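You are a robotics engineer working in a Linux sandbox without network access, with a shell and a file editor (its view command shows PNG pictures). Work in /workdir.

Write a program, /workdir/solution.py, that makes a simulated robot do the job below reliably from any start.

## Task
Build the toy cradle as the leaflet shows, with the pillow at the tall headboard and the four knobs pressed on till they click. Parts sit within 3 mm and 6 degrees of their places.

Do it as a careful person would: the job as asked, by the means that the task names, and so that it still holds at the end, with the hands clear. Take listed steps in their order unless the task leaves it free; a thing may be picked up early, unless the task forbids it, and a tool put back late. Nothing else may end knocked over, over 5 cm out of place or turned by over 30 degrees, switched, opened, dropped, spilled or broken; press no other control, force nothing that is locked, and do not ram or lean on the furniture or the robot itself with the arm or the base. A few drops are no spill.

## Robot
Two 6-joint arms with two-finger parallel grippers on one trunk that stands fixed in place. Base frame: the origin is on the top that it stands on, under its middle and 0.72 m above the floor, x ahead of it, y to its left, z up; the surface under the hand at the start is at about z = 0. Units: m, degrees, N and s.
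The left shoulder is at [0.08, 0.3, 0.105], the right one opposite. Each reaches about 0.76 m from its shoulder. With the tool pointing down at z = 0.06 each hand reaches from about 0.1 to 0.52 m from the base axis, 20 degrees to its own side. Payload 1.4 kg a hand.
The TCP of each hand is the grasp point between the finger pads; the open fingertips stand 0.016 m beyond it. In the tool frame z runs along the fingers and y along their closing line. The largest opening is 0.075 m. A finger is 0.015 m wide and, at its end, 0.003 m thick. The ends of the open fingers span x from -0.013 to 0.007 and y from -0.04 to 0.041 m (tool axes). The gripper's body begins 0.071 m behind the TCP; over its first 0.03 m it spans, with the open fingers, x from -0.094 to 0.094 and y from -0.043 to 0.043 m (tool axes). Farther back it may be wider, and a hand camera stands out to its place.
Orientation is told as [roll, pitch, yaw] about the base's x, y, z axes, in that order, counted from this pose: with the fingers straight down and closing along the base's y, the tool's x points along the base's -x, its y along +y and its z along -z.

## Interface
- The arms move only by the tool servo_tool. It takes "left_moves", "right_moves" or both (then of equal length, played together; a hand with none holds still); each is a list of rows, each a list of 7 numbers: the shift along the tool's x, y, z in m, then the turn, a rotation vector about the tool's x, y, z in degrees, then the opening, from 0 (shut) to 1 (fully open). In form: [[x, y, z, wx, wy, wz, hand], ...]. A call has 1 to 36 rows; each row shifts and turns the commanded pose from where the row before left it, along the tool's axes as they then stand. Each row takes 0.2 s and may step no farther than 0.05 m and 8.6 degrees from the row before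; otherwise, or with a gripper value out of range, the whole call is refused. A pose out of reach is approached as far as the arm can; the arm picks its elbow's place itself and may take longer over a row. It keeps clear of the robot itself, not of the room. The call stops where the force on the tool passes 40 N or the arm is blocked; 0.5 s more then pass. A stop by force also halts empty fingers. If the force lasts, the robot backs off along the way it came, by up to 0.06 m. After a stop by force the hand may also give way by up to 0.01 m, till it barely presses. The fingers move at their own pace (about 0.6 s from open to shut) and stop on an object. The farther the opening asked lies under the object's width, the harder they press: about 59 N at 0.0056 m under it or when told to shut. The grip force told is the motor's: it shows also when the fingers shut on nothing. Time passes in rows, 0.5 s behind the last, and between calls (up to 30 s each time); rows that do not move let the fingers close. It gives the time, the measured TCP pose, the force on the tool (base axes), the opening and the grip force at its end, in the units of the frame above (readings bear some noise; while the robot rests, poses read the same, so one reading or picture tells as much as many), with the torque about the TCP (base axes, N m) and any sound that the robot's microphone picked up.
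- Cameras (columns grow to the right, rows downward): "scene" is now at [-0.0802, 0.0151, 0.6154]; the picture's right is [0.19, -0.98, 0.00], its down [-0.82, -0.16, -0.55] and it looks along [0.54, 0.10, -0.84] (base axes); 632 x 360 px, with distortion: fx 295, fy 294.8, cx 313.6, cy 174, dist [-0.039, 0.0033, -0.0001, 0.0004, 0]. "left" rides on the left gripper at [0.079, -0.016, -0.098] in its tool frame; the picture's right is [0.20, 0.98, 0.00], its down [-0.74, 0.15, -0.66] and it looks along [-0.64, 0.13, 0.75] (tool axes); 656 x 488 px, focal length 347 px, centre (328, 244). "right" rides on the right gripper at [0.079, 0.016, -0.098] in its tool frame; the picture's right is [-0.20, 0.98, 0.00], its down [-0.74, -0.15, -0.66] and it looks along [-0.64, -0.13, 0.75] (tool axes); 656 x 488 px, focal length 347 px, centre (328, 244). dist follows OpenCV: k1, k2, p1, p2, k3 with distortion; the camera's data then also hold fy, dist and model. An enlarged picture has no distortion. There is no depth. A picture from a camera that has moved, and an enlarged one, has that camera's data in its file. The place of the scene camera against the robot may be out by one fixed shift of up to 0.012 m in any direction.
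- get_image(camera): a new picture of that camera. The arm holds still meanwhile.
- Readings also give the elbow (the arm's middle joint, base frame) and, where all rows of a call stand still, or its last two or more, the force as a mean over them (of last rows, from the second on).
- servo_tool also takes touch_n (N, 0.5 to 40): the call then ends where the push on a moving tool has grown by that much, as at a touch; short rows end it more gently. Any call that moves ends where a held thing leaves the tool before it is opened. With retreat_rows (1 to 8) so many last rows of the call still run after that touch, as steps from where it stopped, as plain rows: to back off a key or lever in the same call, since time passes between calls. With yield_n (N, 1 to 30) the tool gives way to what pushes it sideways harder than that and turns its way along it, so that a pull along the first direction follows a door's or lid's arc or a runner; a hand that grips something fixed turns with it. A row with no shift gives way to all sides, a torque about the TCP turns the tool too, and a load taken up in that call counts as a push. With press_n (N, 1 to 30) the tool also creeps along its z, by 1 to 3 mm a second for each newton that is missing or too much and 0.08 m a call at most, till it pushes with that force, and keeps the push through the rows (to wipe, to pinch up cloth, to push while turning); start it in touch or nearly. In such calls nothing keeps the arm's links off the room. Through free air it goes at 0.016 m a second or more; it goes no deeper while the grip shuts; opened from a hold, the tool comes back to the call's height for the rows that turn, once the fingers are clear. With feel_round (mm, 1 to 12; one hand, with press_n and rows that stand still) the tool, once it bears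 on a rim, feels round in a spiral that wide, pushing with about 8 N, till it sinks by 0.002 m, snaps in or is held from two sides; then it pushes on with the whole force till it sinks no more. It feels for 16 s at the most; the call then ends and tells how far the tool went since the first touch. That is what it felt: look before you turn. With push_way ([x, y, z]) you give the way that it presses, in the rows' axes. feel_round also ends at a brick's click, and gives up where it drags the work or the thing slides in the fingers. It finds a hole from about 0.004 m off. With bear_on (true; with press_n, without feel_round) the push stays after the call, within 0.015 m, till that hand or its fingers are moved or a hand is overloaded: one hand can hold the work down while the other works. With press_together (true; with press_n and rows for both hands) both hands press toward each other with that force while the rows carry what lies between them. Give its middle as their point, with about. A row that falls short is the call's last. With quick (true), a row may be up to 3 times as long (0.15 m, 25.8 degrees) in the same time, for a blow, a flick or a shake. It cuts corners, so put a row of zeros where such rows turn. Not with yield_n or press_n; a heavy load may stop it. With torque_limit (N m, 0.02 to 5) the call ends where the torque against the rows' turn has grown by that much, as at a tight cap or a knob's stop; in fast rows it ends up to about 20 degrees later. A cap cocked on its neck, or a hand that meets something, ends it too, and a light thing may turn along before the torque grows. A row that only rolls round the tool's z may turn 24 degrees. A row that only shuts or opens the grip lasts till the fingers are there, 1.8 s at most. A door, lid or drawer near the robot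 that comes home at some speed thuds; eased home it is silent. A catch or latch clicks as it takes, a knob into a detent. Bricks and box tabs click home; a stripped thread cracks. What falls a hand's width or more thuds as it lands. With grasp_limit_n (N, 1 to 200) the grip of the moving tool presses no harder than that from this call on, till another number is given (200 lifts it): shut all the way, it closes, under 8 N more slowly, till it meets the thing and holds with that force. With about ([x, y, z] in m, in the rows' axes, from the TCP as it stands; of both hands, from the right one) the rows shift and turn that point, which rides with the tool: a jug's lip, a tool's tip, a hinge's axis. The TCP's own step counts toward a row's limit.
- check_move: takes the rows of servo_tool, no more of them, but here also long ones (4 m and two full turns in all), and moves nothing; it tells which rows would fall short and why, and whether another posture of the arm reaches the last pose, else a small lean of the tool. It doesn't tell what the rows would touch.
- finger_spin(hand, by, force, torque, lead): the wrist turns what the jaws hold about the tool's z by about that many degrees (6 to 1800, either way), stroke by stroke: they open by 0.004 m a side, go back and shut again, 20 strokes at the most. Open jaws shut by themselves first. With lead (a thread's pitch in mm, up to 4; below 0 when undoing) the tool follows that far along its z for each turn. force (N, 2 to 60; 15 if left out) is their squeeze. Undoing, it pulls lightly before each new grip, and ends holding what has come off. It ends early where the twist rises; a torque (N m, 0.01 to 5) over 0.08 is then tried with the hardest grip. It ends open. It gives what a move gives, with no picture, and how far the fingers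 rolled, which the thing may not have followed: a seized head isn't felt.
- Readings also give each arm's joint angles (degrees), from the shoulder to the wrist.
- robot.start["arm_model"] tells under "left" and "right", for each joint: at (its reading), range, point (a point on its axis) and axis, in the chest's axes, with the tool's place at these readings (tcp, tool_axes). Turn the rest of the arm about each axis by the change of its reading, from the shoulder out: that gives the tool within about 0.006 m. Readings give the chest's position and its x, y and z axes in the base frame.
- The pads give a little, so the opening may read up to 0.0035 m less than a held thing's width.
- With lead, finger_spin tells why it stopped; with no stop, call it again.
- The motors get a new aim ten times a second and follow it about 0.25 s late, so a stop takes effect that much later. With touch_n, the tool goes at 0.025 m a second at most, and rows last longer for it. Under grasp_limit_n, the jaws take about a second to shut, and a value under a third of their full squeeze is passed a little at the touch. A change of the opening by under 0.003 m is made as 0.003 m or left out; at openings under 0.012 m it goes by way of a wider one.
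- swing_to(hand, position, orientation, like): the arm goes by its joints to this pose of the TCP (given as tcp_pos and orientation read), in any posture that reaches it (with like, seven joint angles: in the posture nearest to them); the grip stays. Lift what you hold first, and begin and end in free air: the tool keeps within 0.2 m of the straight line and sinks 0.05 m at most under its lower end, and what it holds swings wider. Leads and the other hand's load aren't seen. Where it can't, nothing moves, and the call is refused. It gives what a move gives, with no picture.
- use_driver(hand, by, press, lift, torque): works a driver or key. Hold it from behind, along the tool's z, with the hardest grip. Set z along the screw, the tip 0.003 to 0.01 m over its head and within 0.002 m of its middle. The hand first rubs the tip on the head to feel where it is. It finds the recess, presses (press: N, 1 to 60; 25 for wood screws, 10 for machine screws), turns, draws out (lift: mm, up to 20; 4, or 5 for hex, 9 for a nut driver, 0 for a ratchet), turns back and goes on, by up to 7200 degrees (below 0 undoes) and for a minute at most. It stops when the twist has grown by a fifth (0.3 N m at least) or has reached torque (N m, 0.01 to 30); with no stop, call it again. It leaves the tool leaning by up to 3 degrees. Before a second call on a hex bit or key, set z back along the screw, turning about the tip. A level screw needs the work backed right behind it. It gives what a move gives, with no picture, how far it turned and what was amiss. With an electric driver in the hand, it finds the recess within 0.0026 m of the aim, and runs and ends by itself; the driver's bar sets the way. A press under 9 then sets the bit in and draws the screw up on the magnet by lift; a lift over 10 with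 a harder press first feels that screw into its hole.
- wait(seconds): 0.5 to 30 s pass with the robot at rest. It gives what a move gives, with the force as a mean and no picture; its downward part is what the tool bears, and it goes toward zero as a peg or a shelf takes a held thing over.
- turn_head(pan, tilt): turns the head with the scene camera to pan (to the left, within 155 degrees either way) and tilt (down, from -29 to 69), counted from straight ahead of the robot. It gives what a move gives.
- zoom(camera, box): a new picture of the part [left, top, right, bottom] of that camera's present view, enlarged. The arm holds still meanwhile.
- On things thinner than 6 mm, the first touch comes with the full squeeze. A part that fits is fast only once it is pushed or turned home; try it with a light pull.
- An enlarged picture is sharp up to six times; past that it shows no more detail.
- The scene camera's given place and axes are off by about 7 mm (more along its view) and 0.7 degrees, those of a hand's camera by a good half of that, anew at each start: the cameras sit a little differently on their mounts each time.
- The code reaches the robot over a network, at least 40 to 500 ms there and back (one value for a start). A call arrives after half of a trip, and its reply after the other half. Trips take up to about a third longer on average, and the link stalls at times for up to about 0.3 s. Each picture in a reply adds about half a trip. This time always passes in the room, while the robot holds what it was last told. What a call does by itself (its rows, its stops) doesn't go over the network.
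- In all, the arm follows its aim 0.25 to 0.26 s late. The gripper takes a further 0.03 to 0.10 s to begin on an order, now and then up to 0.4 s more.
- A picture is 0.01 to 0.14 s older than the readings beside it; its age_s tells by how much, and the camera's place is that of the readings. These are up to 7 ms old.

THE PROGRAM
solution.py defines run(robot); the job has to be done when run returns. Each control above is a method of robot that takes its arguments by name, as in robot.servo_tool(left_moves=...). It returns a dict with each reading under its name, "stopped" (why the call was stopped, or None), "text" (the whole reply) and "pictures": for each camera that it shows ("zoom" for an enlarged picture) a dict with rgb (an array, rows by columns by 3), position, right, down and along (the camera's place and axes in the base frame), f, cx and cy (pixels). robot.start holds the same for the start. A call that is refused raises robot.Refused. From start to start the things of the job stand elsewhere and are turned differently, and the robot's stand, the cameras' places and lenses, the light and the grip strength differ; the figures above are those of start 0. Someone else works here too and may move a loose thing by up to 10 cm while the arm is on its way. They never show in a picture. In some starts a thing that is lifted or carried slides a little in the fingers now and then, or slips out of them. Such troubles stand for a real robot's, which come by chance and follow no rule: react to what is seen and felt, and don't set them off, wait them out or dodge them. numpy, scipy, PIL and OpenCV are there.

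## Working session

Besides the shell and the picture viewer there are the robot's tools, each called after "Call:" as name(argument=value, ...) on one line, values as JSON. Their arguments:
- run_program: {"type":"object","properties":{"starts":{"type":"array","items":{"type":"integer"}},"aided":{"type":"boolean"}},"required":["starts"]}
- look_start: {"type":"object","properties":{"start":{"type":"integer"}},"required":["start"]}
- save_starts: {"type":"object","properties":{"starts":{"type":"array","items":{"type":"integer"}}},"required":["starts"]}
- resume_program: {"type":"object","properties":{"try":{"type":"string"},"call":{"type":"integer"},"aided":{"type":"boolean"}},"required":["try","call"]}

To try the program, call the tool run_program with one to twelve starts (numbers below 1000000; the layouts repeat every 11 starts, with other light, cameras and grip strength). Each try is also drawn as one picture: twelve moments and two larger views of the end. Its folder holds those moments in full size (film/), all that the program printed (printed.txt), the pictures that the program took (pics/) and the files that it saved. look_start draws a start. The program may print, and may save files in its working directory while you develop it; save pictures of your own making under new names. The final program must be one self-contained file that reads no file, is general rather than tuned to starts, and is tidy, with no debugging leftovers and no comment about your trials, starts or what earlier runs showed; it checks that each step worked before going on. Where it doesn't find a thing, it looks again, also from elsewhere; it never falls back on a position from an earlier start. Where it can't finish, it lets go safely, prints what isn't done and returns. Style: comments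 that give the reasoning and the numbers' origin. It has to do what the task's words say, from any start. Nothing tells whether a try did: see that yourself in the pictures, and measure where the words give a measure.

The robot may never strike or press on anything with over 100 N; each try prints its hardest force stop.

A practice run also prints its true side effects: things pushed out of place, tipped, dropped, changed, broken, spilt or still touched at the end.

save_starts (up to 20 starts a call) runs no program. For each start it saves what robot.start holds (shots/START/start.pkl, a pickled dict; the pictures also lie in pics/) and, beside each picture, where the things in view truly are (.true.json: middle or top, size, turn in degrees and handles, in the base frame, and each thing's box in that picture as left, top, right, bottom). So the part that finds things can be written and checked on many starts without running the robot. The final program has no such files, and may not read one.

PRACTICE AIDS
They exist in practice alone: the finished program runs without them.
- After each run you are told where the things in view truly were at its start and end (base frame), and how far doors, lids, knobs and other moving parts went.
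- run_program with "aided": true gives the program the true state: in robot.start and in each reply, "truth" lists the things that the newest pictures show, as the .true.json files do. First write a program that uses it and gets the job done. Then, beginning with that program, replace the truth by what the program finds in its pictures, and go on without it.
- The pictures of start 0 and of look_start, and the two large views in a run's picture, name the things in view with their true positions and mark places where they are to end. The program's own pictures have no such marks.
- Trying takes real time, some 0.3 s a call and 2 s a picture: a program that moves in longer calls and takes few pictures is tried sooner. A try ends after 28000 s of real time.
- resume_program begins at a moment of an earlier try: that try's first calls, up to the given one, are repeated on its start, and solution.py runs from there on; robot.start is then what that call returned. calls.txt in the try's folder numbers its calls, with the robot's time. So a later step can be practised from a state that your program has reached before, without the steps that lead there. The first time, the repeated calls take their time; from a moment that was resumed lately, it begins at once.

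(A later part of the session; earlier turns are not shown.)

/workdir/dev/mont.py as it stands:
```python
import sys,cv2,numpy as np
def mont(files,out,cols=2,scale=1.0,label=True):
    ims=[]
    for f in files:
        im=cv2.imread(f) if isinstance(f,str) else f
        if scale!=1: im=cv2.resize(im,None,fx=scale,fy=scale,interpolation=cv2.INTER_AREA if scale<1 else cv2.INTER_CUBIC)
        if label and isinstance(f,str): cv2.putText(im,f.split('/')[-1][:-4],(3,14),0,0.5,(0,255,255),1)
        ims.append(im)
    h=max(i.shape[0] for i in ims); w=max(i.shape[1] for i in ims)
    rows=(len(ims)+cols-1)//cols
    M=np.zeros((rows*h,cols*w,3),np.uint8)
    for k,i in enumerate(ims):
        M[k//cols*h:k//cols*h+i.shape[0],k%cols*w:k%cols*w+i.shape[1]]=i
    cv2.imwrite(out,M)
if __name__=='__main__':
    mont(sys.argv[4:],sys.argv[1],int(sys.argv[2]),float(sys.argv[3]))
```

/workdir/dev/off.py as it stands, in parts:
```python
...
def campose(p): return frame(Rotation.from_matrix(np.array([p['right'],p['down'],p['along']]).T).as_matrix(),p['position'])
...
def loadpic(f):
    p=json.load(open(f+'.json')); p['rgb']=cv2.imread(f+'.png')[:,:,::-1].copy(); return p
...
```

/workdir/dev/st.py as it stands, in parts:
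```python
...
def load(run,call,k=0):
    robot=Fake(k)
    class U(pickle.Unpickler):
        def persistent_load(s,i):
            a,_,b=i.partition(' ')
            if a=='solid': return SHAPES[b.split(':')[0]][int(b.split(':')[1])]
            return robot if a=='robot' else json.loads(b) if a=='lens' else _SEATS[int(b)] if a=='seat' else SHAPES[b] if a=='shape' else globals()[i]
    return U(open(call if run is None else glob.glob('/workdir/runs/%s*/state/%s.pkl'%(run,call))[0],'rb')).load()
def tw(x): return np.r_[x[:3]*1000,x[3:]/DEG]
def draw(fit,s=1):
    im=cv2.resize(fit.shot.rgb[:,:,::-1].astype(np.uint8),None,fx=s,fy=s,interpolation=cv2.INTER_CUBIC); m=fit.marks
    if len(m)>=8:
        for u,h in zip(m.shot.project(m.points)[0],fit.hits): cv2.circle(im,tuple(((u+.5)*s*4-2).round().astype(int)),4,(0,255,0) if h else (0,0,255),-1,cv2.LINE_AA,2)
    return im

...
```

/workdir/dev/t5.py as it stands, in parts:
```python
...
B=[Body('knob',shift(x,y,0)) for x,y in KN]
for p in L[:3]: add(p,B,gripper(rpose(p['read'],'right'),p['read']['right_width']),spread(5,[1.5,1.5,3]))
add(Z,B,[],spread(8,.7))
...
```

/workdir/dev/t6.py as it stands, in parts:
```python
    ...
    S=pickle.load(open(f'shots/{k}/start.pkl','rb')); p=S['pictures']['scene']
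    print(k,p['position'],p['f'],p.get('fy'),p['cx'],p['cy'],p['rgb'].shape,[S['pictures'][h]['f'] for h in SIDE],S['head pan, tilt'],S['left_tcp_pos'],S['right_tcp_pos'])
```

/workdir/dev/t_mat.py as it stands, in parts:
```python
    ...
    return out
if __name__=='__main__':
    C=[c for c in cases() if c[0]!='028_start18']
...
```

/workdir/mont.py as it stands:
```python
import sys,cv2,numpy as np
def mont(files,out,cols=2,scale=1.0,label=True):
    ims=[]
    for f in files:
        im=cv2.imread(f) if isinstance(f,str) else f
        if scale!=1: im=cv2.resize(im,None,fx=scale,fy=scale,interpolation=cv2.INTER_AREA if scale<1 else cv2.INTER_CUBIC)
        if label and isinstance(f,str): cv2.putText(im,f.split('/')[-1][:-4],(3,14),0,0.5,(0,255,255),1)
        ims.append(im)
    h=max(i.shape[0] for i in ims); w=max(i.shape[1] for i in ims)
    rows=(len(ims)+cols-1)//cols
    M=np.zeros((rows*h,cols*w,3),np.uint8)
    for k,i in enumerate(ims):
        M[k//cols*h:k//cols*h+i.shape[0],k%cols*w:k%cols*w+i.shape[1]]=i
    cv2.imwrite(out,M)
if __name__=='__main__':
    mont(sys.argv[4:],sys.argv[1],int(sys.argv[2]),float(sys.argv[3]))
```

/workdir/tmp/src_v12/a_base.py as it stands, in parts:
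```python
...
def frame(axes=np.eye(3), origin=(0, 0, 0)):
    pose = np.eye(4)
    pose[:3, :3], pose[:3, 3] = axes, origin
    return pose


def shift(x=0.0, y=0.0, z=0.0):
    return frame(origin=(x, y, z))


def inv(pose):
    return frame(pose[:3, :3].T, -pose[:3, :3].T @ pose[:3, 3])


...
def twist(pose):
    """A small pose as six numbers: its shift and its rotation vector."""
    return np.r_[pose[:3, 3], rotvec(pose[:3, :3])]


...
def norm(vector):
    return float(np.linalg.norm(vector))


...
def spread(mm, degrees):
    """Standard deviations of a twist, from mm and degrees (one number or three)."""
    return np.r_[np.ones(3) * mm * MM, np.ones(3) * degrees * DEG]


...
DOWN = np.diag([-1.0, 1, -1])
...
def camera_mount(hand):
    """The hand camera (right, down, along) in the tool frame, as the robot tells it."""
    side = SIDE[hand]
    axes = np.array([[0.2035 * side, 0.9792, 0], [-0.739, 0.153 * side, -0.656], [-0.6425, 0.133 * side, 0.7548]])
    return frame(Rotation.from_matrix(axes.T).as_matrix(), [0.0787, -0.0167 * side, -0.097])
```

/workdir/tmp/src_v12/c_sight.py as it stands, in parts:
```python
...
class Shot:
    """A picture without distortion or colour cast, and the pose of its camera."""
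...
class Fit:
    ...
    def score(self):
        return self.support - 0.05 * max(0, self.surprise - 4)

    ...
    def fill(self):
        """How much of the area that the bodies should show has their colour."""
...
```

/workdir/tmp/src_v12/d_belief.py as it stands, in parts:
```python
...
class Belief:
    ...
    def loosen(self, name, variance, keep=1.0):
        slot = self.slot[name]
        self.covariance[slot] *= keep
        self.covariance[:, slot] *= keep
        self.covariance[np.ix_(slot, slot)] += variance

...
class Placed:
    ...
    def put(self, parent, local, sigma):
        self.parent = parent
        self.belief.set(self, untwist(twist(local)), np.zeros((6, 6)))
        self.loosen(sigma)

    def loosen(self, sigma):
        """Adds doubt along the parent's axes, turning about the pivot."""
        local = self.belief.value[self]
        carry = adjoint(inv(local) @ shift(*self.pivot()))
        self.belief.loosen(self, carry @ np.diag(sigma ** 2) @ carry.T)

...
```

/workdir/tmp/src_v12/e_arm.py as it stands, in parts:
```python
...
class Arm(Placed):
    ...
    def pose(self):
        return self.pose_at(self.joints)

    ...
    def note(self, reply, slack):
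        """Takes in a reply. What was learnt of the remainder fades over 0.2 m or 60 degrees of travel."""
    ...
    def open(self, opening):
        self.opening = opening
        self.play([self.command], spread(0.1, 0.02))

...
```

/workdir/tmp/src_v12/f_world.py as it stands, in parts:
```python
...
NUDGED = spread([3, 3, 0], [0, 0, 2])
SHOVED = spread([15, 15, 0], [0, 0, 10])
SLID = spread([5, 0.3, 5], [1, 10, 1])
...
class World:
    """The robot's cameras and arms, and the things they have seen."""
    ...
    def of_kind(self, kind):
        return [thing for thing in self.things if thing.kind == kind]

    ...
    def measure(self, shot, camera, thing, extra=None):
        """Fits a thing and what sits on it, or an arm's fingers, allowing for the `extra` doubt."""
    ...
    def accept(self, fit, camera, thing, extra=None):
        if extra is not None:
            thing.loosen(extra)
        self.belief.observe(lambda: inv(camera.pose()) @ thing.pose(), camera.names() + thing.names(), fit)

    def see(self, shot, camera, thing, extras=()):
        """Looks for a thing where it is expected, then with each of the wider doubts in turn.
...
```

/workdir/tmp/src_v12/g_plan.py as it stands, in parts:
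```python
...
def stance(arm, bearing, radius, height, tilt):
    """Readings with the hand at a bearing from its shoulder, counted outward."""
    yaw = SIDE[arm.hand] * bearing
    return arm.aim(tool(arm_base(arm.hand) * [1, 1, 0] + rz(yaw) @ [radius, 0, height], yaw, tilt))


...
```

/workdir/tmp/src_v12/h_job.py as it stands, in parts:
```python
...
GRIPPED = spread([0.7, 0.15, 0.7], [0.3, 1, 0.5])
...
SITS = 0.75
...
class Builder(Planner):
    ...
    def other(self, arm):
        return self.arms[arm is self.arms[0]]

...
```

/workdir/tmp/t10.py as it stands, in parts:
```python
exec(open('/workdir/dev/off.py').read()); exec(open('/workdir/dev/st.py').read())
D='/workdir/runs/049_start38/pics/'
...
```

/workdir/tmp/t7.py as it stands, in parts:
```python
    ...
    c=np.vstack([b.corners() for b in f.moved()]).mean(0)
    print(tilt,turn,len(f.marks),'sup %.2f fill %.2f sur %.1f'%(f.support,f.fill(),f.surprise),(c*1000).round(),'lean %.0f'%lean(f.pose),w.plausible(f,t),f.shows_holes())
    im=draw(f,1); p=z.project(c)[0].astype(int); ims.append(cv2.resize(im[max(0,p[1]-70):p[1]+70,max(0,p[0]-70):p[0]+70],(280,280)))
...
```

```bash
cd /workdir; sed -n 79,167p src/e_arm.py; cat > tmp/t12.py <<'E'
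exec(open('/workdir/dev/off.py').read()); exec(open('/workdir/dev/st.py').read())
w=load('055_start64',550); D='/workdir/runs/054_start64/pics/'
arm=[a for a in w.arms if a.hand=='right'][0]; left=w.other(arm)
left.joints=stance(left,100,.38,.2,20)
knob=min(w.of_kind('knob'),key=lambda t:norm(t.pose()[:2,3]-[.42,-.204]))
def goto(n,width=None):
    p=loadpic(D+'%d_right'%n); T=campose(p)@inv(camera_mount('right'))
    o=Rotation.from_matrix(T[:3,:3]@inv(frame(DOWN))[:3,:3]).as_euler('xyz',degrees=True)
    arm.note({'right_orientation':o,'right_tcp_pos':T[:3,3],'right_width':width or arm.width,'text':''},spread(.15,.04))
    return p
ims=[]
m0=World.measure
def m(self,shot,cam,thing,extra=None):
    f=m0(self,shot,cam,thing,extra); print('   ',cam.name,getattr(thing,'kind','arm'),'n',len(f.marks),'sup %.2f fill %.2f sur %.1f'%(f.support,f.fill(),f.surprise),'+' if extra is not None else '',tw(f.twist)); ims.append(f); return f
World.measure=m
def hand(n,width=None): p=goto(n,width); print(n); return Shot(p,arm.camera.pose(),arm.camera.tint)
def scene(n): print(n); return Shot(loadpic(D+'%d_zoom'%n),w.scene.pose(),w.scene.tint)
def rel(): print('  knob rel seat',tw(twist(inv(w.floor.pose()@shift(-.084,-.045,.112))@knob.pose()))[:3],'cal',w.belief.value['right'])
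goto(574,.045); w.see(scene(573),w.scene,knob,(NUDGED,SHOVED))
for n in (574,575,579,583): w.see(hand(n),arm.camera,knob,(NUDGED,SHOVED))
arm.width=.0183; knob.put(arm,inv(arm.pose())@shift(z=-.007)@inv(np.eye(4))@np.eye(4)@(shift(z=.014)@knob.pose()),GRIPPED); 
knob.put(arm,inv(shift(z=-.007)@arm.pose())@knob.pose(),2*GRIPPED)
w.see(hand(590),arm.camera,knob,(SLID,2.5*SLID)); w.see(scene(591),w.scene,knob)
goto(594); w.see(scene(593),w.scene,w.floor,(NUDGED,SHOVED)); rel()
if __name__=='__main__':
  s=hand(594)
  for blame in (0,.5,1):
    w.belief.loosen('right',blame*arm.CALIBRATION); f=w.measure(s,arm.camera,w.floor)
    if len(f.marks)<20 and blame: break
    if f.score()>.8 and f.surprise<3 and len(f.marks)>=20: w.accept(f,arm.camera,w.floor); print('accept',blame); break
  rel()
  for a,b in ((595,596),(601,602),(604,605),(607,608)):
    s=hand(a); r=[w.see(s,arm.camera,w.floor,(NUDGED,SHOVED)),w.see(s,arm.camera,knob,(SLID,2.5*SLID))]
    s=scene(b); r+=[w.see(s,w.scene,w.floor,(NUDGED,SHOVED) if (r[0] or 0)<.85 else ()),w.see(s,w.scene,knob)]; print(r); rel()
  mont([draw(f) for f in ims if f.shot.rgb.shape[0]==488 and len(f.bodies)>3][:9],'/workdir/tmp/m1.png',3,.8)
E
python3 tmp/t12.py
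```

```text
    def rows(self, start, end):
        """Rows from one command to another, evenly in the joints, within 35 mm and 7 degrees each."""
        count = 1
        while True:
            poses = [forward(self.hand, joints) for joints in np.linspace(start, end, count + 1)]
            steps = np.array([twist(inv(a) @ b) for a, b in zip(poses, poses[1:])]) / spread(1000, 1)
            excess = max(np.linalg.norm(steps[:, :3], axis=1).max() / 0.035,
                         np.linalg.norm(steps[:, 3:], axis=1).max() / 7)
            if excess <= 1:
                return [step.tolist() + [min(1.0, self.opening / FULL_OPENING)] for step in steps]
            count = math.ceil(count * excess)

    def play(self, commands, slack=spread(0.7, 0.1), **options):
        """Commands these joint angles in turn. `slack` is how far gear play may leave the tool from its reading."""
        rows = [row for a, b in zip([self.command] + commands, commands) for row in self.rows(a, b)]
        for first in range(0, len(rows), 36):
            reply = self.robot.servo_tool(**{self.hand + "_moves": rows[first:first + 36]}, **options)
            self.note(reply, slack)
            if reply["stopped"]:
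                # A stop sets the command to the reading.
                self.command = self.joints
                raise Setback(reply["stopped"])
        self.command = commands[-1]

    def glide(self, path, pace=90.0):
        """Goes through these readings, each joint's command led by its friction so that the tool keeps to them.

        The joints trail unequally, the more the faster they turn; `pace` limits their degrees a row.
        """
        commands = []
        for start, end in zip([self.joints] + path, path):
            lead = STICTION * np.clip((end - start) / 0.3, -0.8, 0.8)
            commands += list(np.linspace(start, end, 2 + int(np.abs(end - start).max() / pace))[1:] + self.sag + lead)
        self.play(commands + commands[-1:])

    def shake(self, joints, sizes):
        """Rocks the command about these angles, two rows to a side, which centres the joints in their friction."""
        centre = joints + self.sag
        self.play([centre + SHAKE * size * (-1) ** k for k, size in enumerate(sizes) for _ in range(2)] + [centre] * 2,
                  spread(0.25, 0.04))

    def settle(self, joints):
        """Comes to rest at these readings, to about half a millimetre once the sag here is known."""
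        self.shake(joints, np.linspace(1.8, 0.5, 14))
        self.sag = self.sag + 0.65 * np.clip(joints - self.joints, -2, 2)

    def raised(self, joints, height):
        """These readings with the shoulder alone turned to lift the pinch by about `height`."""
        lever = norm(apply(forward(self.hand, joints), PINCH)[:2] - arm_base(self.hand)[:2]) - SHOULDER_OUT
        return joints - [0, height / lever / DEG, 0, 0, 0, 0]

    def lower(self, height):
        """Sinks by the shoulder alone, so friction keeps the other joints just where they have settled.

        If something is in the way, the push ends at about 3 N.
        """
        goal, command = self.raised(self.joints, -height)[1], self.command.copy()
        command[1] = goal + self.sag[1] + 0.5 * STICTION[1]
        for _ in range(4):
            self.play(list(np.linspace(self.command, command, 4)[1:]), spread(0.1, 0.02))
            if goal - self.joints[1] < 0.06:
                break
            command[1] += min(goal - self.joints[1], 0.45)

    def wind_up(self, force):
        """How far the command must lead each joint for the pinch to exert this force and no other."""
        places = [apply(forward(self.hand, self.joints + 0.01 * axis), PINCH) for axis in np.eye(6)]
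        levers = (np.array(places) - apply(forward(self.hand, self.joints), PINCH)) / (0.01 * DEG)
        return levers @ force / STIFFNESS / DEG

    def relax(self):
        self.play([self.joints + self.sag] * 2)

    def open(self, opening):
        self.opening = opening
        self.play([self.command], spread(0.1, 0.02))

    def shut(self, force):
        """The gripper may start 0.5 s late, and a gentle grip closes slowly, so the rows wait for it.

        Foam that gives way can end the call as if it had left the tool; the closing then goes on.
        """
        self.opening, commands = 0.0, [self.command] * (4 if force == FIRM else 12)
        for _ in range(3):
            try:
                return self.play(commands, spread(0.1, 0.02), grasp_limit_n=force)
            except Setback as stop:
                if "left the tool" not in str(stop):
                    raise
573
    scene knob n 38 sup 0.97 fill 1.00 sur 5.4  [-0.76 -0.48 -0.02  0.   -0.    0.69]
    scene knob n 38 sup 1.00 fill 1.00 sur 0.5 + [-1.34 -0.71 -0.   -0.    0.   -0.77]
574
    right knob n 53 sup 0.98 fill 1.00 sur 0.5  [ 0.26  0.14 -0.87 -0.02  0.03 -0.5 ]
575
    right knob n 53 sup 0.98 fill 1.00 sur 0.6  [ 0.31 -0.05 -0.21  0.   -0.01 -0.41]
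579
    right knob n 54 sup 1.00 fill 1.00 sur 1.2  [-0.31  0.82 -0.41 -0.04  0.    0.4 ]
583
    right knob n 51 sup 0.86 fill 1.00 sur 0.3  [ 0.08 -0.02 -0.23 -0.02  0.03  0.43]
590
    right knob n 28 sup 0.43 fill 0.55 sur 0.6  [ 0.16  0.09  0.71 -0.06  0.23  0.01]
    right knob n 35 sup 0.91 fill 0.97 sur 2.1 + [ 1.58  0.8  -9.93  0.34 -0.76  0.16]
591
    scene knob n 5 sup 0.00 fill 1.00 sur 0.0  [0. 0. 0. 0. 0. 0.]
593
    scene floor n 290 sup 0.86 fill 0.97 sur 6.5  [ 0.96  0.58 -0.07 -0.    0.03 -0.08]
    scene floor n 288 sup 0.88 fill 0.97 sur 0.8 + [ 1.27  0.77 -0.01  0.01  0.01 -0.16]
  knob rel seat [ 3.83 -6.15 54.29] cal [ 1.17 -0.19  0.22  0.47  0.25  0.65 -0.06 -0.94 -0.05]
594
    right floor n 19 sup 0.89 fill 0.96 sur 1.6  [-1.36 -0.22  1.92 -0.05  0.11 -0.  ]
    right floor n 14 sup 0.50 fill 0.83 sur 1.9  [-11.    17.76  -4.58   2.11   0.17  -0.92]
  knob rel seat [ 3.83 -6.15 54.29] cal [ 1.17 -0.19  0.22  0.47  0.25  0.65 -0.06 -0.94 -0.05]
595
    right floor n 15 sup 0.60 fill 0.85 sur 2.0  [-13.78  15.61  -6.66   1.91   0.33  -1.08]
    right knob n 37 sup 0.95 fill 0.99 sur 1.0  [ 0.36  0.18 -0.05  0.04  0.64  0.01]
596
    scene floor n 479 sup 0.88 fill 0.97 sur 1.7  [ 0.03 -0.15 -0.03  0.03  0.01 -0.04]
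    scene knob n 13 sup 1.00 fill 1.00 sur 0.4  [-1.32  1.04 -2.47 -0.54  0.57  0.39]
[None, 0.9459459459459459, 0.8789144050104384, None]
  knob rel seat [ 2.66 -7.32 56.  ] cal [ 1.17 -0.2   0.24  0.45  0.24  0.65 -0.05 -0.94 -0.05]
601
    right floor n 108 sup 0.88 fill 0.95 sur 0.8  [-0.27 -1.08  2.31 -0.56  0.26  0.12]
    right knob n 35 sup 1.00 fill 1.00 sur 0.6  [ 0.21  0.02  0.02 -0.13 -0.12  0.03]
602
    scene floor n 496 sup 0.84 fill 0.97 sur 1.2  [ 0.01 -0.04 -0.02  0.02  0.   -0.04]
    scene knob n 11 sup 0.36 fill 1.00 sur 0.7  [-0.73 -0.06  0.1  -0.2   0.75  0.07]
[0.8796296296296297, 1.0, 0.844758064516129, None]
  knob rel seat [-16.52  10.04   9.74] cal [ 1.17  0.21  0.06  0.7   0.37  0.69  0.06 -0.92  0.08]
604
    right floor n 122 sup 0.89 fill 0.93 sur 1.1  [ 0.13  0.17  0.33  0.06 -0.04  0.13]
    right knob n 34 sup 0.94 fill 1.00 sur 0.4  [ 0.01 -0.03  0.   -0.22  0.08  0.08]
605
    scene floor n 488 sup 0.85 fill 0.96 sur 1.6  [-0.06 -0.06  0.01  0.03 -0.   -0.04]
    scene knob n 8 sup 0.62 fill 1.00 sur 0.3  [ 0.21  0.09 -0.04  0.05 -0.24  0.  ]
[0.8852459016393442, 0.9411764705882353, 0.8524590163934426, None]
  knob rel seat [-14.69   9.44   1.73] cal [ 1.17  0.18  0.13  0.64  0.45  0.76  0.09 -0.93  0.08]
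607
    right floor n 124 sup 0.89 fill 0.95 sur 1.4  [-0.22  0.37  0.01  0.02 -0.07  0.02]
    right knob n 34 sup 0.91 fill 1.00 sur 0.3  [ 0.07  0.01 -0.01 -0.11 -0.16 -0.  ]
608
    scene floor n 487 sup 0.86 fill 0.97 sur 2.0  [ 0.   -0.08  0.01  0.03 -0.   -0.05]
    scene knob n 10 sup 1.00 fill 1.00 sur 0.6  [-0.3  -0.16  0.06 -0.07  0.36  0.  ]
[0.8870967741935484, 0.9117647058823529, 0.8624229979466119, None]
  knob rel seat [-15.31  11.95   2.59] cal [ 1.2   0.17  0.15  0.61  0.51  0.79  0.12 -0.93  0.09]
```

```bash
cd /workdir/runs/054_start64/pics; python3 - <<'E'
import sys; sys.path.insert(0,'/workdir')
import cv2
from mont import mont
mont([f'{n}_zoom.png' for n in (741,762,794,834,852,899,963,1014,1071,1117,1150,1155,1196,1218,1275,1286,1337,1370,1388,1389)],'/workdir/tmp/m1.png',4,.62)
E
```

```text
(no output)
```

View /workdir/tmp/m1.png

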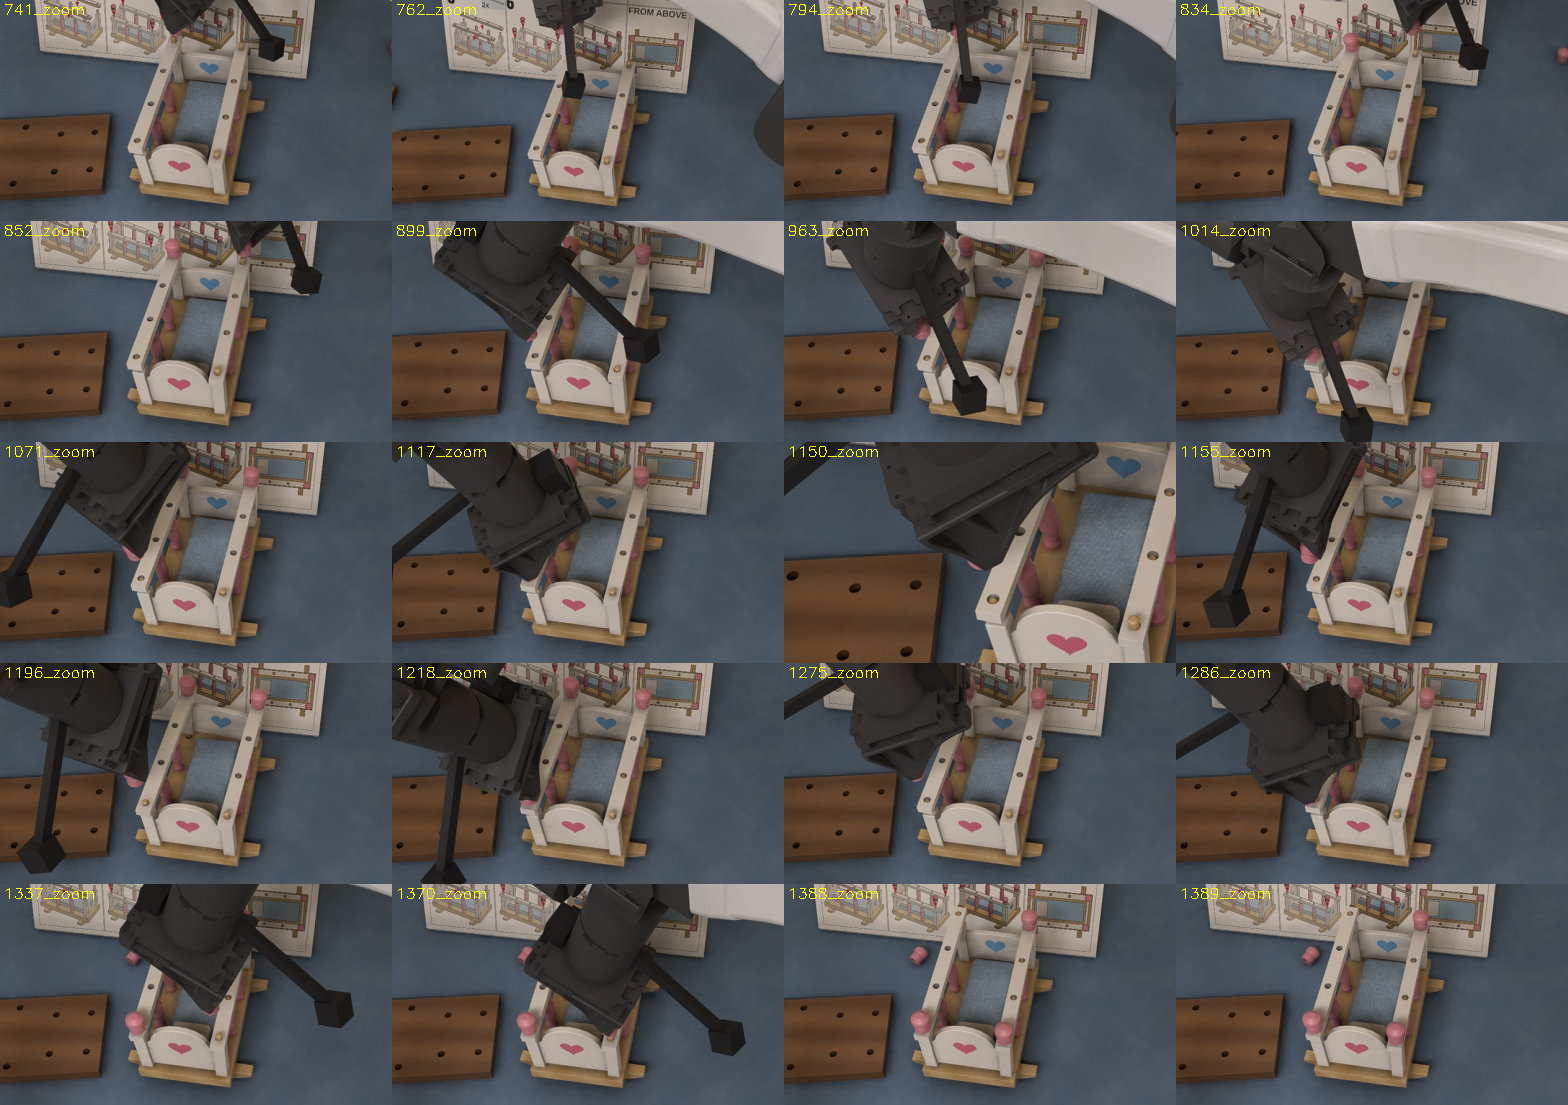

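```bash
cd /workdir; cat > tmp/t13.py <<'E'
__name__='x'
exec(open('/workdir/tmp/t12.py').read())
s=hand(594)
w.belief.loosen('right',.5*arm.CALIBRATION); f=w.measure(s,arm.camera,w.floor); w.accept(f,arm.camera,w.floor); rel()
s=hand(595); f=w.measure(s,arm.camera,w.floor); w.accept(f,arm.camera,w.floor); rel()
w.see(scene(596),w.scene,w.floor,(NUDGED,SHOVED))
for a,b in ((601,602),(604,605),(607,608),(610,611),(613,614),(622,623),(631,632)):
    s=hand(a); r=[w.see(s,arm.camera,w.floor,(NUDGED,SHOVED)),w.see(s,arm.camera,knob,(SLID,2.5*SLID))]
    s=scene(b); r+=[w.see(s,w.scene,w.floor,(NUDGED,SHOVED) if (r[0] or 0)<.85 else ()),w.see(s,w.scene,knob)]; print(r); rel()
mont([draw(f) for f in ims if f.shot.rgb.shape[0]==488 and len(f.bodies)>3][:9],'/workdir/tmp/m1.png',3,.8)
E
python3 tmp/t13.py | tail -n +19
```

```text
    scene floor n 288 sup 0.88 fill 0.97 sur 0.8 + [ 1.27  0.77 -0.01  0.01  0.01 -0.16]
  knob rel seat [ 3.83 -6.15 54.29] cal [ 1.17 -0.19  0.22  0.47  0.25  0.65 -0.06 -0.94 -0.05]
594
    right floor n 14 sup 0.50 fill 0.83 sur 1.9  [-11.    17.76  -4.58   2.11   0.17  -0.92]
  knob rel seat [ 15.07 -18.85  60.87] cal [ 2.5  -0.37 -0.17 -0.52 -0.36  1.76 -0.19 -0.99 -0.22]
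595
    right floor n 17 sup 0.59 fill 0.85 sur 1.4  [-4.3  -2.36 -3.41 -0.05  0.37  0.07]
  knob rel seat [ 17.22 -17.38  65.59] cal [ 2.6  -0.76 -0.35  0.3  -0.47  2.1  -0.37 -1.06  0.01]
596
    scene floor n 472 sup 0.88 fill 0.97 sur 1.6  [ 0.02 -0.16 -0.03  0.02  0.01 -0.02]
601
    right floor n 75 sup 0.20 fill 0.70 sur 2.5  [ 3.65 -9.24 -0.19 -1.84 -1.41 -3.55]
    right floor n 81 sup 0.44 fill 0.84 sur 3.6 + [-5.62 -9.7  -4.8  -0.71 -0.32  3.92]
    right floor n 74 sup 0.45 fill 0.82 sur 1.6 + [ 7.5   1.    1.46 -0.92 -1.   10.45]
    right knob n 36 sup 1.00 fill 1.00 sur 1.0  [ 0.56  0.13 -0.02 -0.01  0.    0.01]
602
    scene floor n 492 sup 0.85 fill 0.97 sur 1.2  [ 0.02 -0.03 -0.02  0.02  0.   -0.04]
    scene knob n 6 sup 0.00 fill 0.31 sur 0.0  [ 3.56  1.4  -0.45  0.19 -1.38  0.05]
[0.0, 1.0, 0.8455284552845529, None]
  knob rel seat [-2.97 -1.83 22.36] cal [ 2.6  -0.76 -0.33  0.28 -0.46  2.1  -0.36 -1.06  0.01]
604
    right floor n 93 sup 0.20 fill 0.70 sur 2.4  [-0.5  -2.73  2.47 -0.63 -0.74 -0.78]
    right floor n 95 sup 0.40 fill 0.78 sur 3.4 + [-5.9  -8.22 -2.92 -0.58 -0.31  4.42]
    right floor n 99 sup 0.42 fill 0.75 sur 1.4 + [ 7.52  3.01  2.27  0.18 -0.02 10.11]
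    right knob n 35 sup 0.94 fill 1.00 sur 0.4  [ 0.03 -0.02 -0.01 -0.31  0.23  0.09]
605
    scene floor n 482 sup 0.85 fill 0.96 sur 1.6  [-0.05 -0.05  0.01  0.03 -0.   -0.04]
    scene knob n 10 sup 0.30 fill 0.34 sur 0.4  [-0.03  0.62 -0.21 -0.35 -0.24  0.43]
[0.0, 0.9428571428571428, 0.8526970954356846, None]
  knob rel seat [-1.12 -2.66 14.51] cal [ 2.6  -0.77 -0.33  0.28 -0.46  2.09 -0.35 -1.06  0.01]
607
    right floor n 103 sup 0.30 fill 0.69 sur 5.6  [ 7.84  3.48  4.92 -0.03 -0.62  2.7 ]
    right floor n 98 sup 0.45 fill 0.76 sur 3.1 + [-4.64 -6.07 -1.88 -0.53 -0.45  4.63]
    right floor n 98 sup 0.35 fill 0.78 sur 2.2 + [7.95 4.08 2.19 1.6  1.09 8.69]
    right knob n 35 sup 0.91 fill 1.00 sur 0.4  [ 0.08  0.02 -0.01 -0.14 -0.16  0.01]
608
    scene floor n 482 sup 0.86 fill 0.97 sur 1.9  [ 0.01 -0.08  0.02  0.03 -0.   -0.05]
    scene knob n 8 sup 0.38 fill 0.51 sur 2.5  [ 2.62  2.77 -0.43 -0.66 -1.12  0.72]
[0.0, 0.9142857142857143, 0.8568464730290456, None]
  knob rel seat [-2.1   0.04 15.22] cal [ 2.59 -0.77 -0.33  0.28 -0.46  2.09 -0.35 -1.06  0.01]
610
    right floor n 83 sup 0.37 fill 0.71 sur 5.7  [ 8.41  2.45  4.63 -0.41 -0.69  2.23]
    right floor n 96 sup 0.48 fill 0.76 sur 3.7 + [-6.68 -7.14 -2.66 -0.9  -0.45  5.18]
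    right floor n 101 sup 0.22 fill 0.75 sur 0.8 + [ 0.6  -1.17 -0.35  0.44  0.44  7.  ]
    right knob n 35 sup 0.91 fill 1.00 sur 0.2  [-0.01 -0.01  0.   -0.14 -0.04  0.06]
611
    scene floor n 485 sup 0.86 fill 0.96 sur 1.0  [-0.04 -0.03  0.    0.02 -0.01  0.  ]
    scene knob n 6 sup 0.00 fill 0.25 sur 2.1  [ 2.57  1.91  0.03 -0.18 -0.81  0.13]
[0.0, 0.9142857142857143, 0.8618556701030928, None]
  knob rel seat [-3.62 -3.47 12.66] cal [ 2.59 -0.77 -0.33  0.28 -0.46  2.09 -0.35 -1.06  0.01]
613
    right floor n 108 sup 0.34 fill 0.69 sur 5.7  [ 7.86  3.44  5.14 -0.5  -1.44  3.16]
    right floor n 82 sup 0.45 fill 0.75 sur 3.9 + [-7.76 -8.76 -3.34 -1.02 -0.27  4.78]
    right floor n 125 sup 0.82 fill 0.93 sur 6.1 + [ 14.09 -14.64  12.35  -2.03  -0.76   0.6 ]
    right knob n 35 sup 0.94 fill 1.00 sur 0.1  [ 0.05  0.01 -0.   -0.02 -0.07 -0.01]
614
    scene floor n 476 sup 0.86 fill 0.96 sur 14.9  [-3.84 10.51 -0.01  0.01 -0.   -3.48]
    scene floor n 476 sup 0.86 fill 0.96 sur 3.9 + [-3.84 10.61 -0.01  0.01  0.   -3.61]
    scene knob n 4 sup 0.00 fill 0.13 sur 0.0  [ 3.26  1.79 -0.08  0.04 -0.87 -0.01]
[0.7099174940436757, 0.9428571428571428, 0.8571428571428571, None]
  knob rel seat [-7.8  -3.29  0.97] cal [ 2.26  0.62 -0.15 -1.27 -1.52 -2.2  -0.02  0.12 -0.85]
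622
    right floor n 104 sup 0.30 fill 0.79 sur 3.2  [ 2.93  1.7  -0.17 -0.03 -0.05  1.31]
    right floor n 128 sup 0.85 fill 0.94 sur 3.9 + [ 3.93 -8.04 -0.24 -0.16  0.22  4.59]
    right knob n 35 sup 0.97 fill 1.00 sur 0.2  [ 0.06  0.01 -0.   -0.02 -0.07 -0.01]
623
    scene floor n 481 sup 0.85 fill 0.97 sur 14.3  [-3.08  6.83  0.02  0.03 -0.01 -4.64]
    scene knob n 6 sup 0.00 fill 0.17 sur 0.0  [ 3.03  1.77 -0.07  0.04 -0.82  0.03]
[0.8515625, 0.9714285714285714, 0.0, None]
  knob rel seat [-15.03  10.8    0.24] cal [ 2.16  0.64 -0.18 -1.21 -1.68 -2.3  -0.03  0.26 -0.94]
631
    right floor n 129 sup 0.52 fill 0.90 sur 3.8  [-0.69  0.66  0.58  0.12  0.02  0.17]
    right floor n 128 sup 0.59 fill 0.90 sur 2.1 + [-1.11  1.29  0.42  0.06  0.08  0.7 ]
    right floor n 129 sup 0.60 fill 0.90 sur 1.8 + [-1.22  1.73  0.34  0.1   0.08  0.94]
    right knob n 35 sup 0.97 fill 1.00 sur 0.1  [ 0.06  0.01 -0.01  0.01 -0.16 -0.01]
632
    scene floor n 472 sup 0.53 fill 0.94 sur 12.3  [-3.87  5.86  0.02  0.   -0.02 -3.63]
    scene floor n 491 sup 0.60 fill 0.95 sur 3.4 + [-3.25  7.    0.    0.02 -0.01 -4.47]
    scene floor n 490 sup 0.59 fill 0.95 sur 1.2 + [-3.25  7.    0.01  0.02 -0.02 -4.48]
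    scene knob n 5 sup 0.00 fill 0.04 sur 0.0  [ 1.56  1.62 -0.01 -0.14 -0.15  0.45]
[0.5193798449612403, 0.9714285714285714, 0.0, None]
  knob rel seat [-16.31  10.43  -0.3 ] cal [ 2.17  0.63 -0.17 -1.23 -1.59 -2.13  0.28  0.28 -0.93]
```

View /workdir/tmp/m1.png

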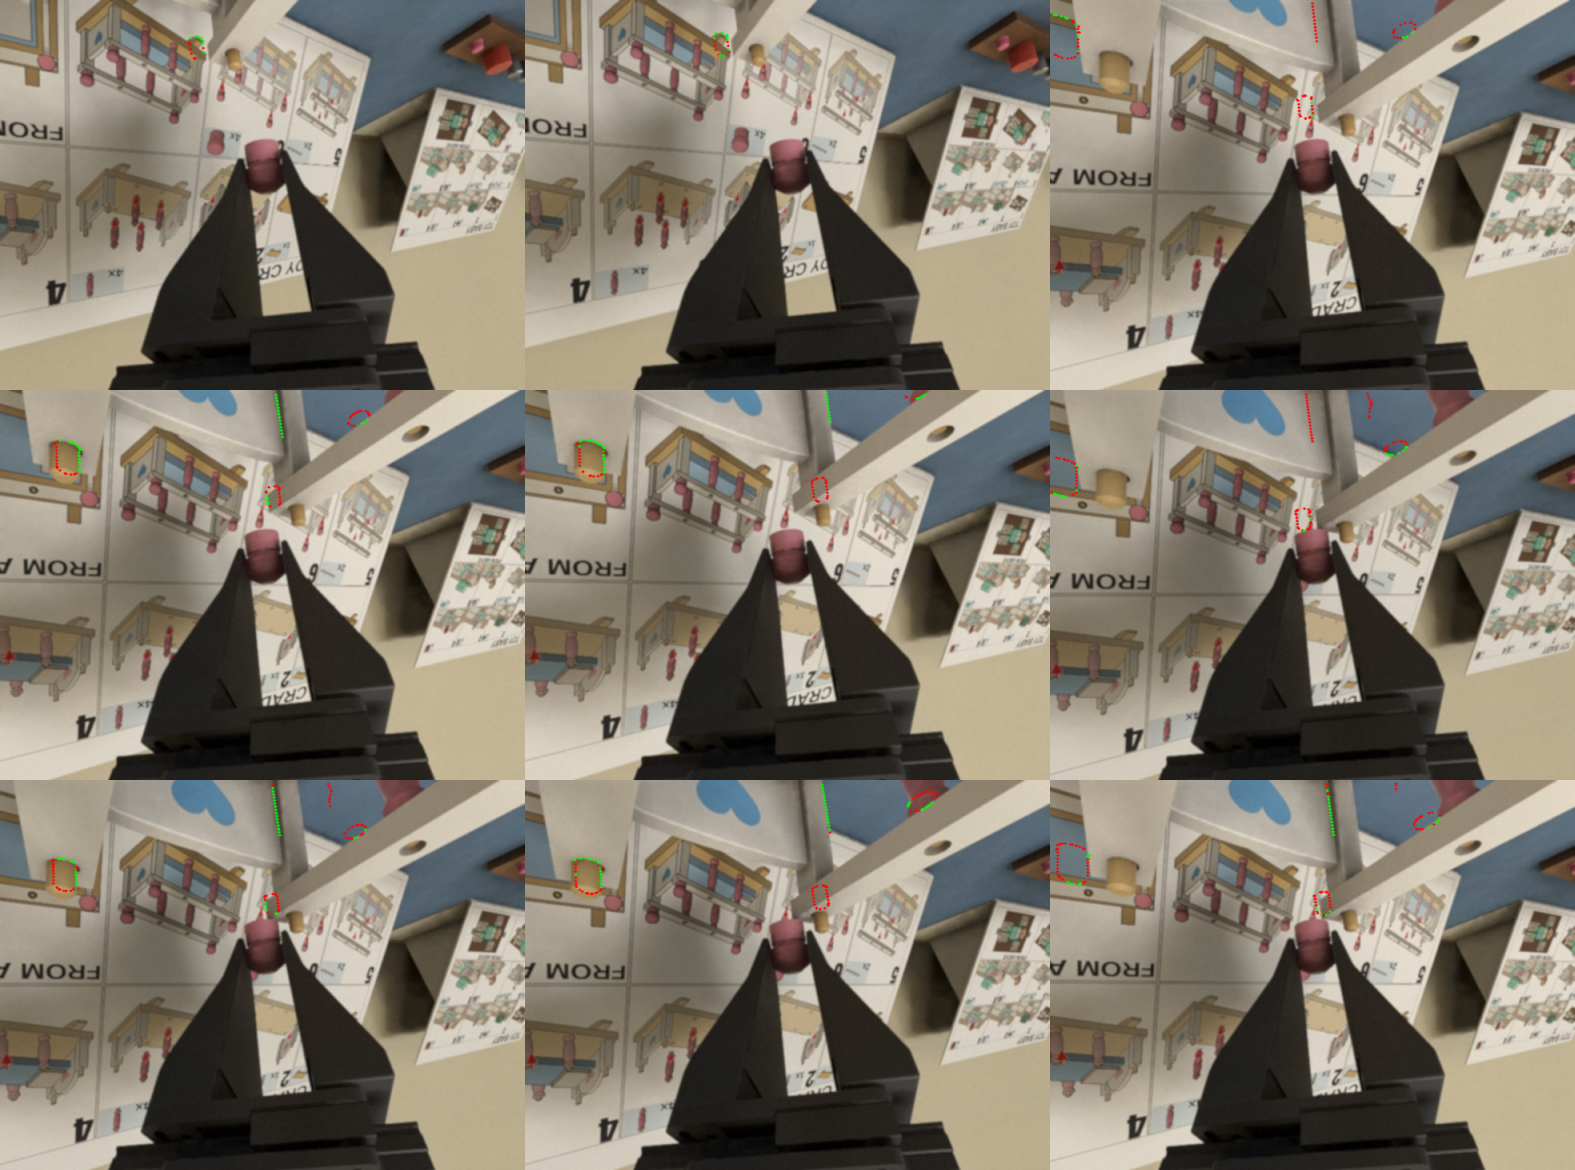

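```bash
cd /workdir; cat > tmp/t14.py <<'E'
import re,glob,collections,numpy as np
rows=[];ap=[]
for f in sorted(glob.glob('/workdir/runs/0[345]*_start*/log.txt')):
    run=f.split('/')[-2]
    if int(run[:3])<39: continue
    L=open(f).read().split('\n'); kind=None; by=collections.OrderedDict()
    for l in L:
        m=re.match(r' *(\d+) (FIT|PICK|SITS|SETDOWN) (\w+)',l)
        if m: kind=m.group(3) if m.group(2)=='FIT' else None; k=0; continue
        if 'sink h' in l or (kind=='mattress' and 'lower' in l): kind=None
        m=re.match(r' *(\d+) +#(\d+) (left|right) sees floor n=(\d+) sup ([\d.]+) fill ([\d.]+) sur ([\d.]+)( \+\d+)? \[(.*)\]',l)
        if m and kind:
            c=int(m.group(1))
            if c not in by: by[c]=[kind,k,[]]; k+=1
            by[c][2].append((int(m.group(4)),float(m.group(5)),float(m.group(7)),np.linalg.norm([float(x) for x in m.group(9).split()][:3]),m.group(2)))
    for c,(kind,k,fits) in by.items(): rows.append((run,c,kind,k,fits))
print(len(rows))
for name,sel in (('approach',lambda k:k==0),('top',lambda k:k==1),('hover',lambda k:k>1)):
    R=[r for r in rows if sel(r[3])]
    best=np.array([max(f[1] for f in r[4]) for r in R]); n=np.array([r[4][0][0] for r in R])
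    print(name,len(R),'n pct',np.percentile(n,[0,1,5,10,50]),'sup pct',np.percentile(best,[0,1,2,5,10,50]), 'multi',sum(len(r[4])>1 for r in R))
    for r in R:
        if name!='top' and (max(f[1] for f in r[4])<(.72 if name=='hover' else .0) or r[4][0][0]<(45 if name=='hover' else 35) or (name=='approach' and len(r[4])>1)): print('   ',r[:4],[(f[0],f[1],f[2],round(float(f[3]),1)) for f in r[4]])
E
python3 tmp/t14.py | cut -c1-190
```

```text
1089
approach 223 n pct [  0.    33.44  84.3  104.2  258.  ] sup pct [0.     0.0966 0.2284 0.781  0.85   0.94  ] multi 23
    ('043_start48', 115, 'footboard', 0) [(0, 0.0, 0.0, 0.0)]
    ('043_start49', 110, 'footboard', 0) [(0, 0.0, 0.0, 0.0)]
    ('043_start49', 558, 'knob', 0) [(33, 0.82, 0.7, 0.9)]
    ('050_start32', 582, 'knob', 0) [(341, 0.93, 4.2, 11.5), (339, 0.94, 0.9, 11.5)]
    ('050_start32', 626, 'knob', 0) [(251, 0.86, 5.2, 13.4), (496, 0.87, 2.4, 13.5)]
    ('051_start51', 93, 'footboard', 0) [(150, 0.95, 4.4, 9.4), (147, 0.97, 2.4, 9.4)]
    ('051_start51', 135, 'spindle', 0) [(120, 0.97, 4.7, 9.8), (122, 0.97, 1.4, 9.9)]
    ('051_start51', 178, 'spindle', 0) [(314, 0.95, 4.6, 9.4), (314, 0.96, 1.2, 9.5)]
    ('051_start51', 283, 'spindle', 0) [(407, 0.93, 4.6, 7.3), (405, 0.96, 2.0, 7.3)]
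    ('051_start51', 331, 'mattress', 0) [(209, 0.85, 6.5, 13.5), (211, 0.84, 2.5, 13.6)]
    ('051_start51', 379, 'rail', 0) [(400, 0.29, 4.2, 6.1), (420, 0.89, 2.4, 16.1)]
    ('051_start51', 432, 'rail', 0) [(260, 0.88, 8.6, 17.4), (257, 0.91, 3.4, 18.1), (260, 0.91, 2.2, 18.1)]
    ('051_start51', 477, 'knob', 0) [(151, 0.97, 3.5, 6.0), (164, 0.96, 1.1, 5.9)]
    ('051_start51', 607, 'knob', 0) [(60, 0.95, 5.6, 15.6), (67, 0.91, 2.0, 15.8)]
    ('051_start51', 731, 'knob', 0) [(390, 0.89, 4.2, 8.7), (388, 0.89, 1.3, 8.8)]
    ('051_start53', 217, 'headboard', 0) [(94, 1.0, 4.6, 13.9), (91, 1.0, 1.6, 13.8)]
    ('051_start53', 261, 'footboard', 0) [(163, 0.96, 3.6, 9.9), (168, 0.96, 1.3, 10.1)]
    ('051_start53', 369, 'spindle', 0) [(207, 0.97, 3.0, 5.9), (206, 0.95, 0.8, 6.0)]
    ('051_start54', 41, 'headboard', 0) [(111, 0.02, 2.7, 10.4), (116, 1.0, 3.9, 33.2), (116, 1.0, 2.8, 33.2)]
    ('051_start54', 92, 'footboard', 0) [(193, 0.96, 5.5, 18.7), (193, 0.96, 2.3, 18.8)]
    ('051_start54', 136, 'spindle', 0) [(231, 0.97, 4.1, 9.6), (235, 0.98, 1.3, 9.6)]
    ('051_start54', 180, 'spindle', 0) [(346, 0.93, 4.3, 10.2), (343, 0.95, 1.4, 10.2)]
    ('051_start54', 314, 'mattress', 0) [(232, 0.93, 5.3, 4.9), (242, 0.92, 2.9, 5.0)]
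    ('051_start54', 537, 'knob', 0) [(361, 0.9, 4.5, 12.9), (360, 0.91, 1.7, 12.9)]
    ('051_start54', 590, 'knob', 0) [(283, 0.89, 5.7, 17.4), (282, 0.86, 2.5, 17.5)]
    ('051_start54', 650, 'knob', 0) [(383, 0.89, 3.8, 6.8), (380, 0.89, 1.2, 6.9)]
top 223 n pct [  0.   30.1  83.6 102.4 258. ] sup pct [0.     0.7432 0.8    0.84   0.86   0.94  ] multi 4
hover 643 n pct [  0.     2.52 110.1  125.   287.  ] sup pct [0.     0.     0.7584 0.81   0.83   0.92  ] multi 32
    ('043_start48', 157, 'footboard', 2) [(0, 0.0, 0.0, 0.0)]
    ('043_start48', 178, 'footboard', 3) [(6, 0.0, 0.0, 0.0)]
    ('043_start48', 257, 'footboard', 6) [(0, 0.0, 0.0, 0.0)]
    ('043_start48', 278, 'footboard', 7) [(0, 0.0, 0.0, 0.0)]
    ('043_start48', 299, 'footboard', 8) [(0, 0.0, 0.0, 0.0)]
    ('043_start48', 320, 'footboard', 9) [(11, 1.0, 0.7, 1.6)]
    ('043_start48', 399, 'footboard', 12) [(0, 0.0, 0.0, 0.0)]
    ('043_start48', 420, 'footboard', 13) [(0, 0.0, 0.0, 0.0)]
    ('043_start48', 441, 'footboard', 14) [(0, 0.0, 0.0, 0.0)]
    ('043_start48', 462, 'footboard', 15) [(15, 1.0, 0.7, 1.4)]
```

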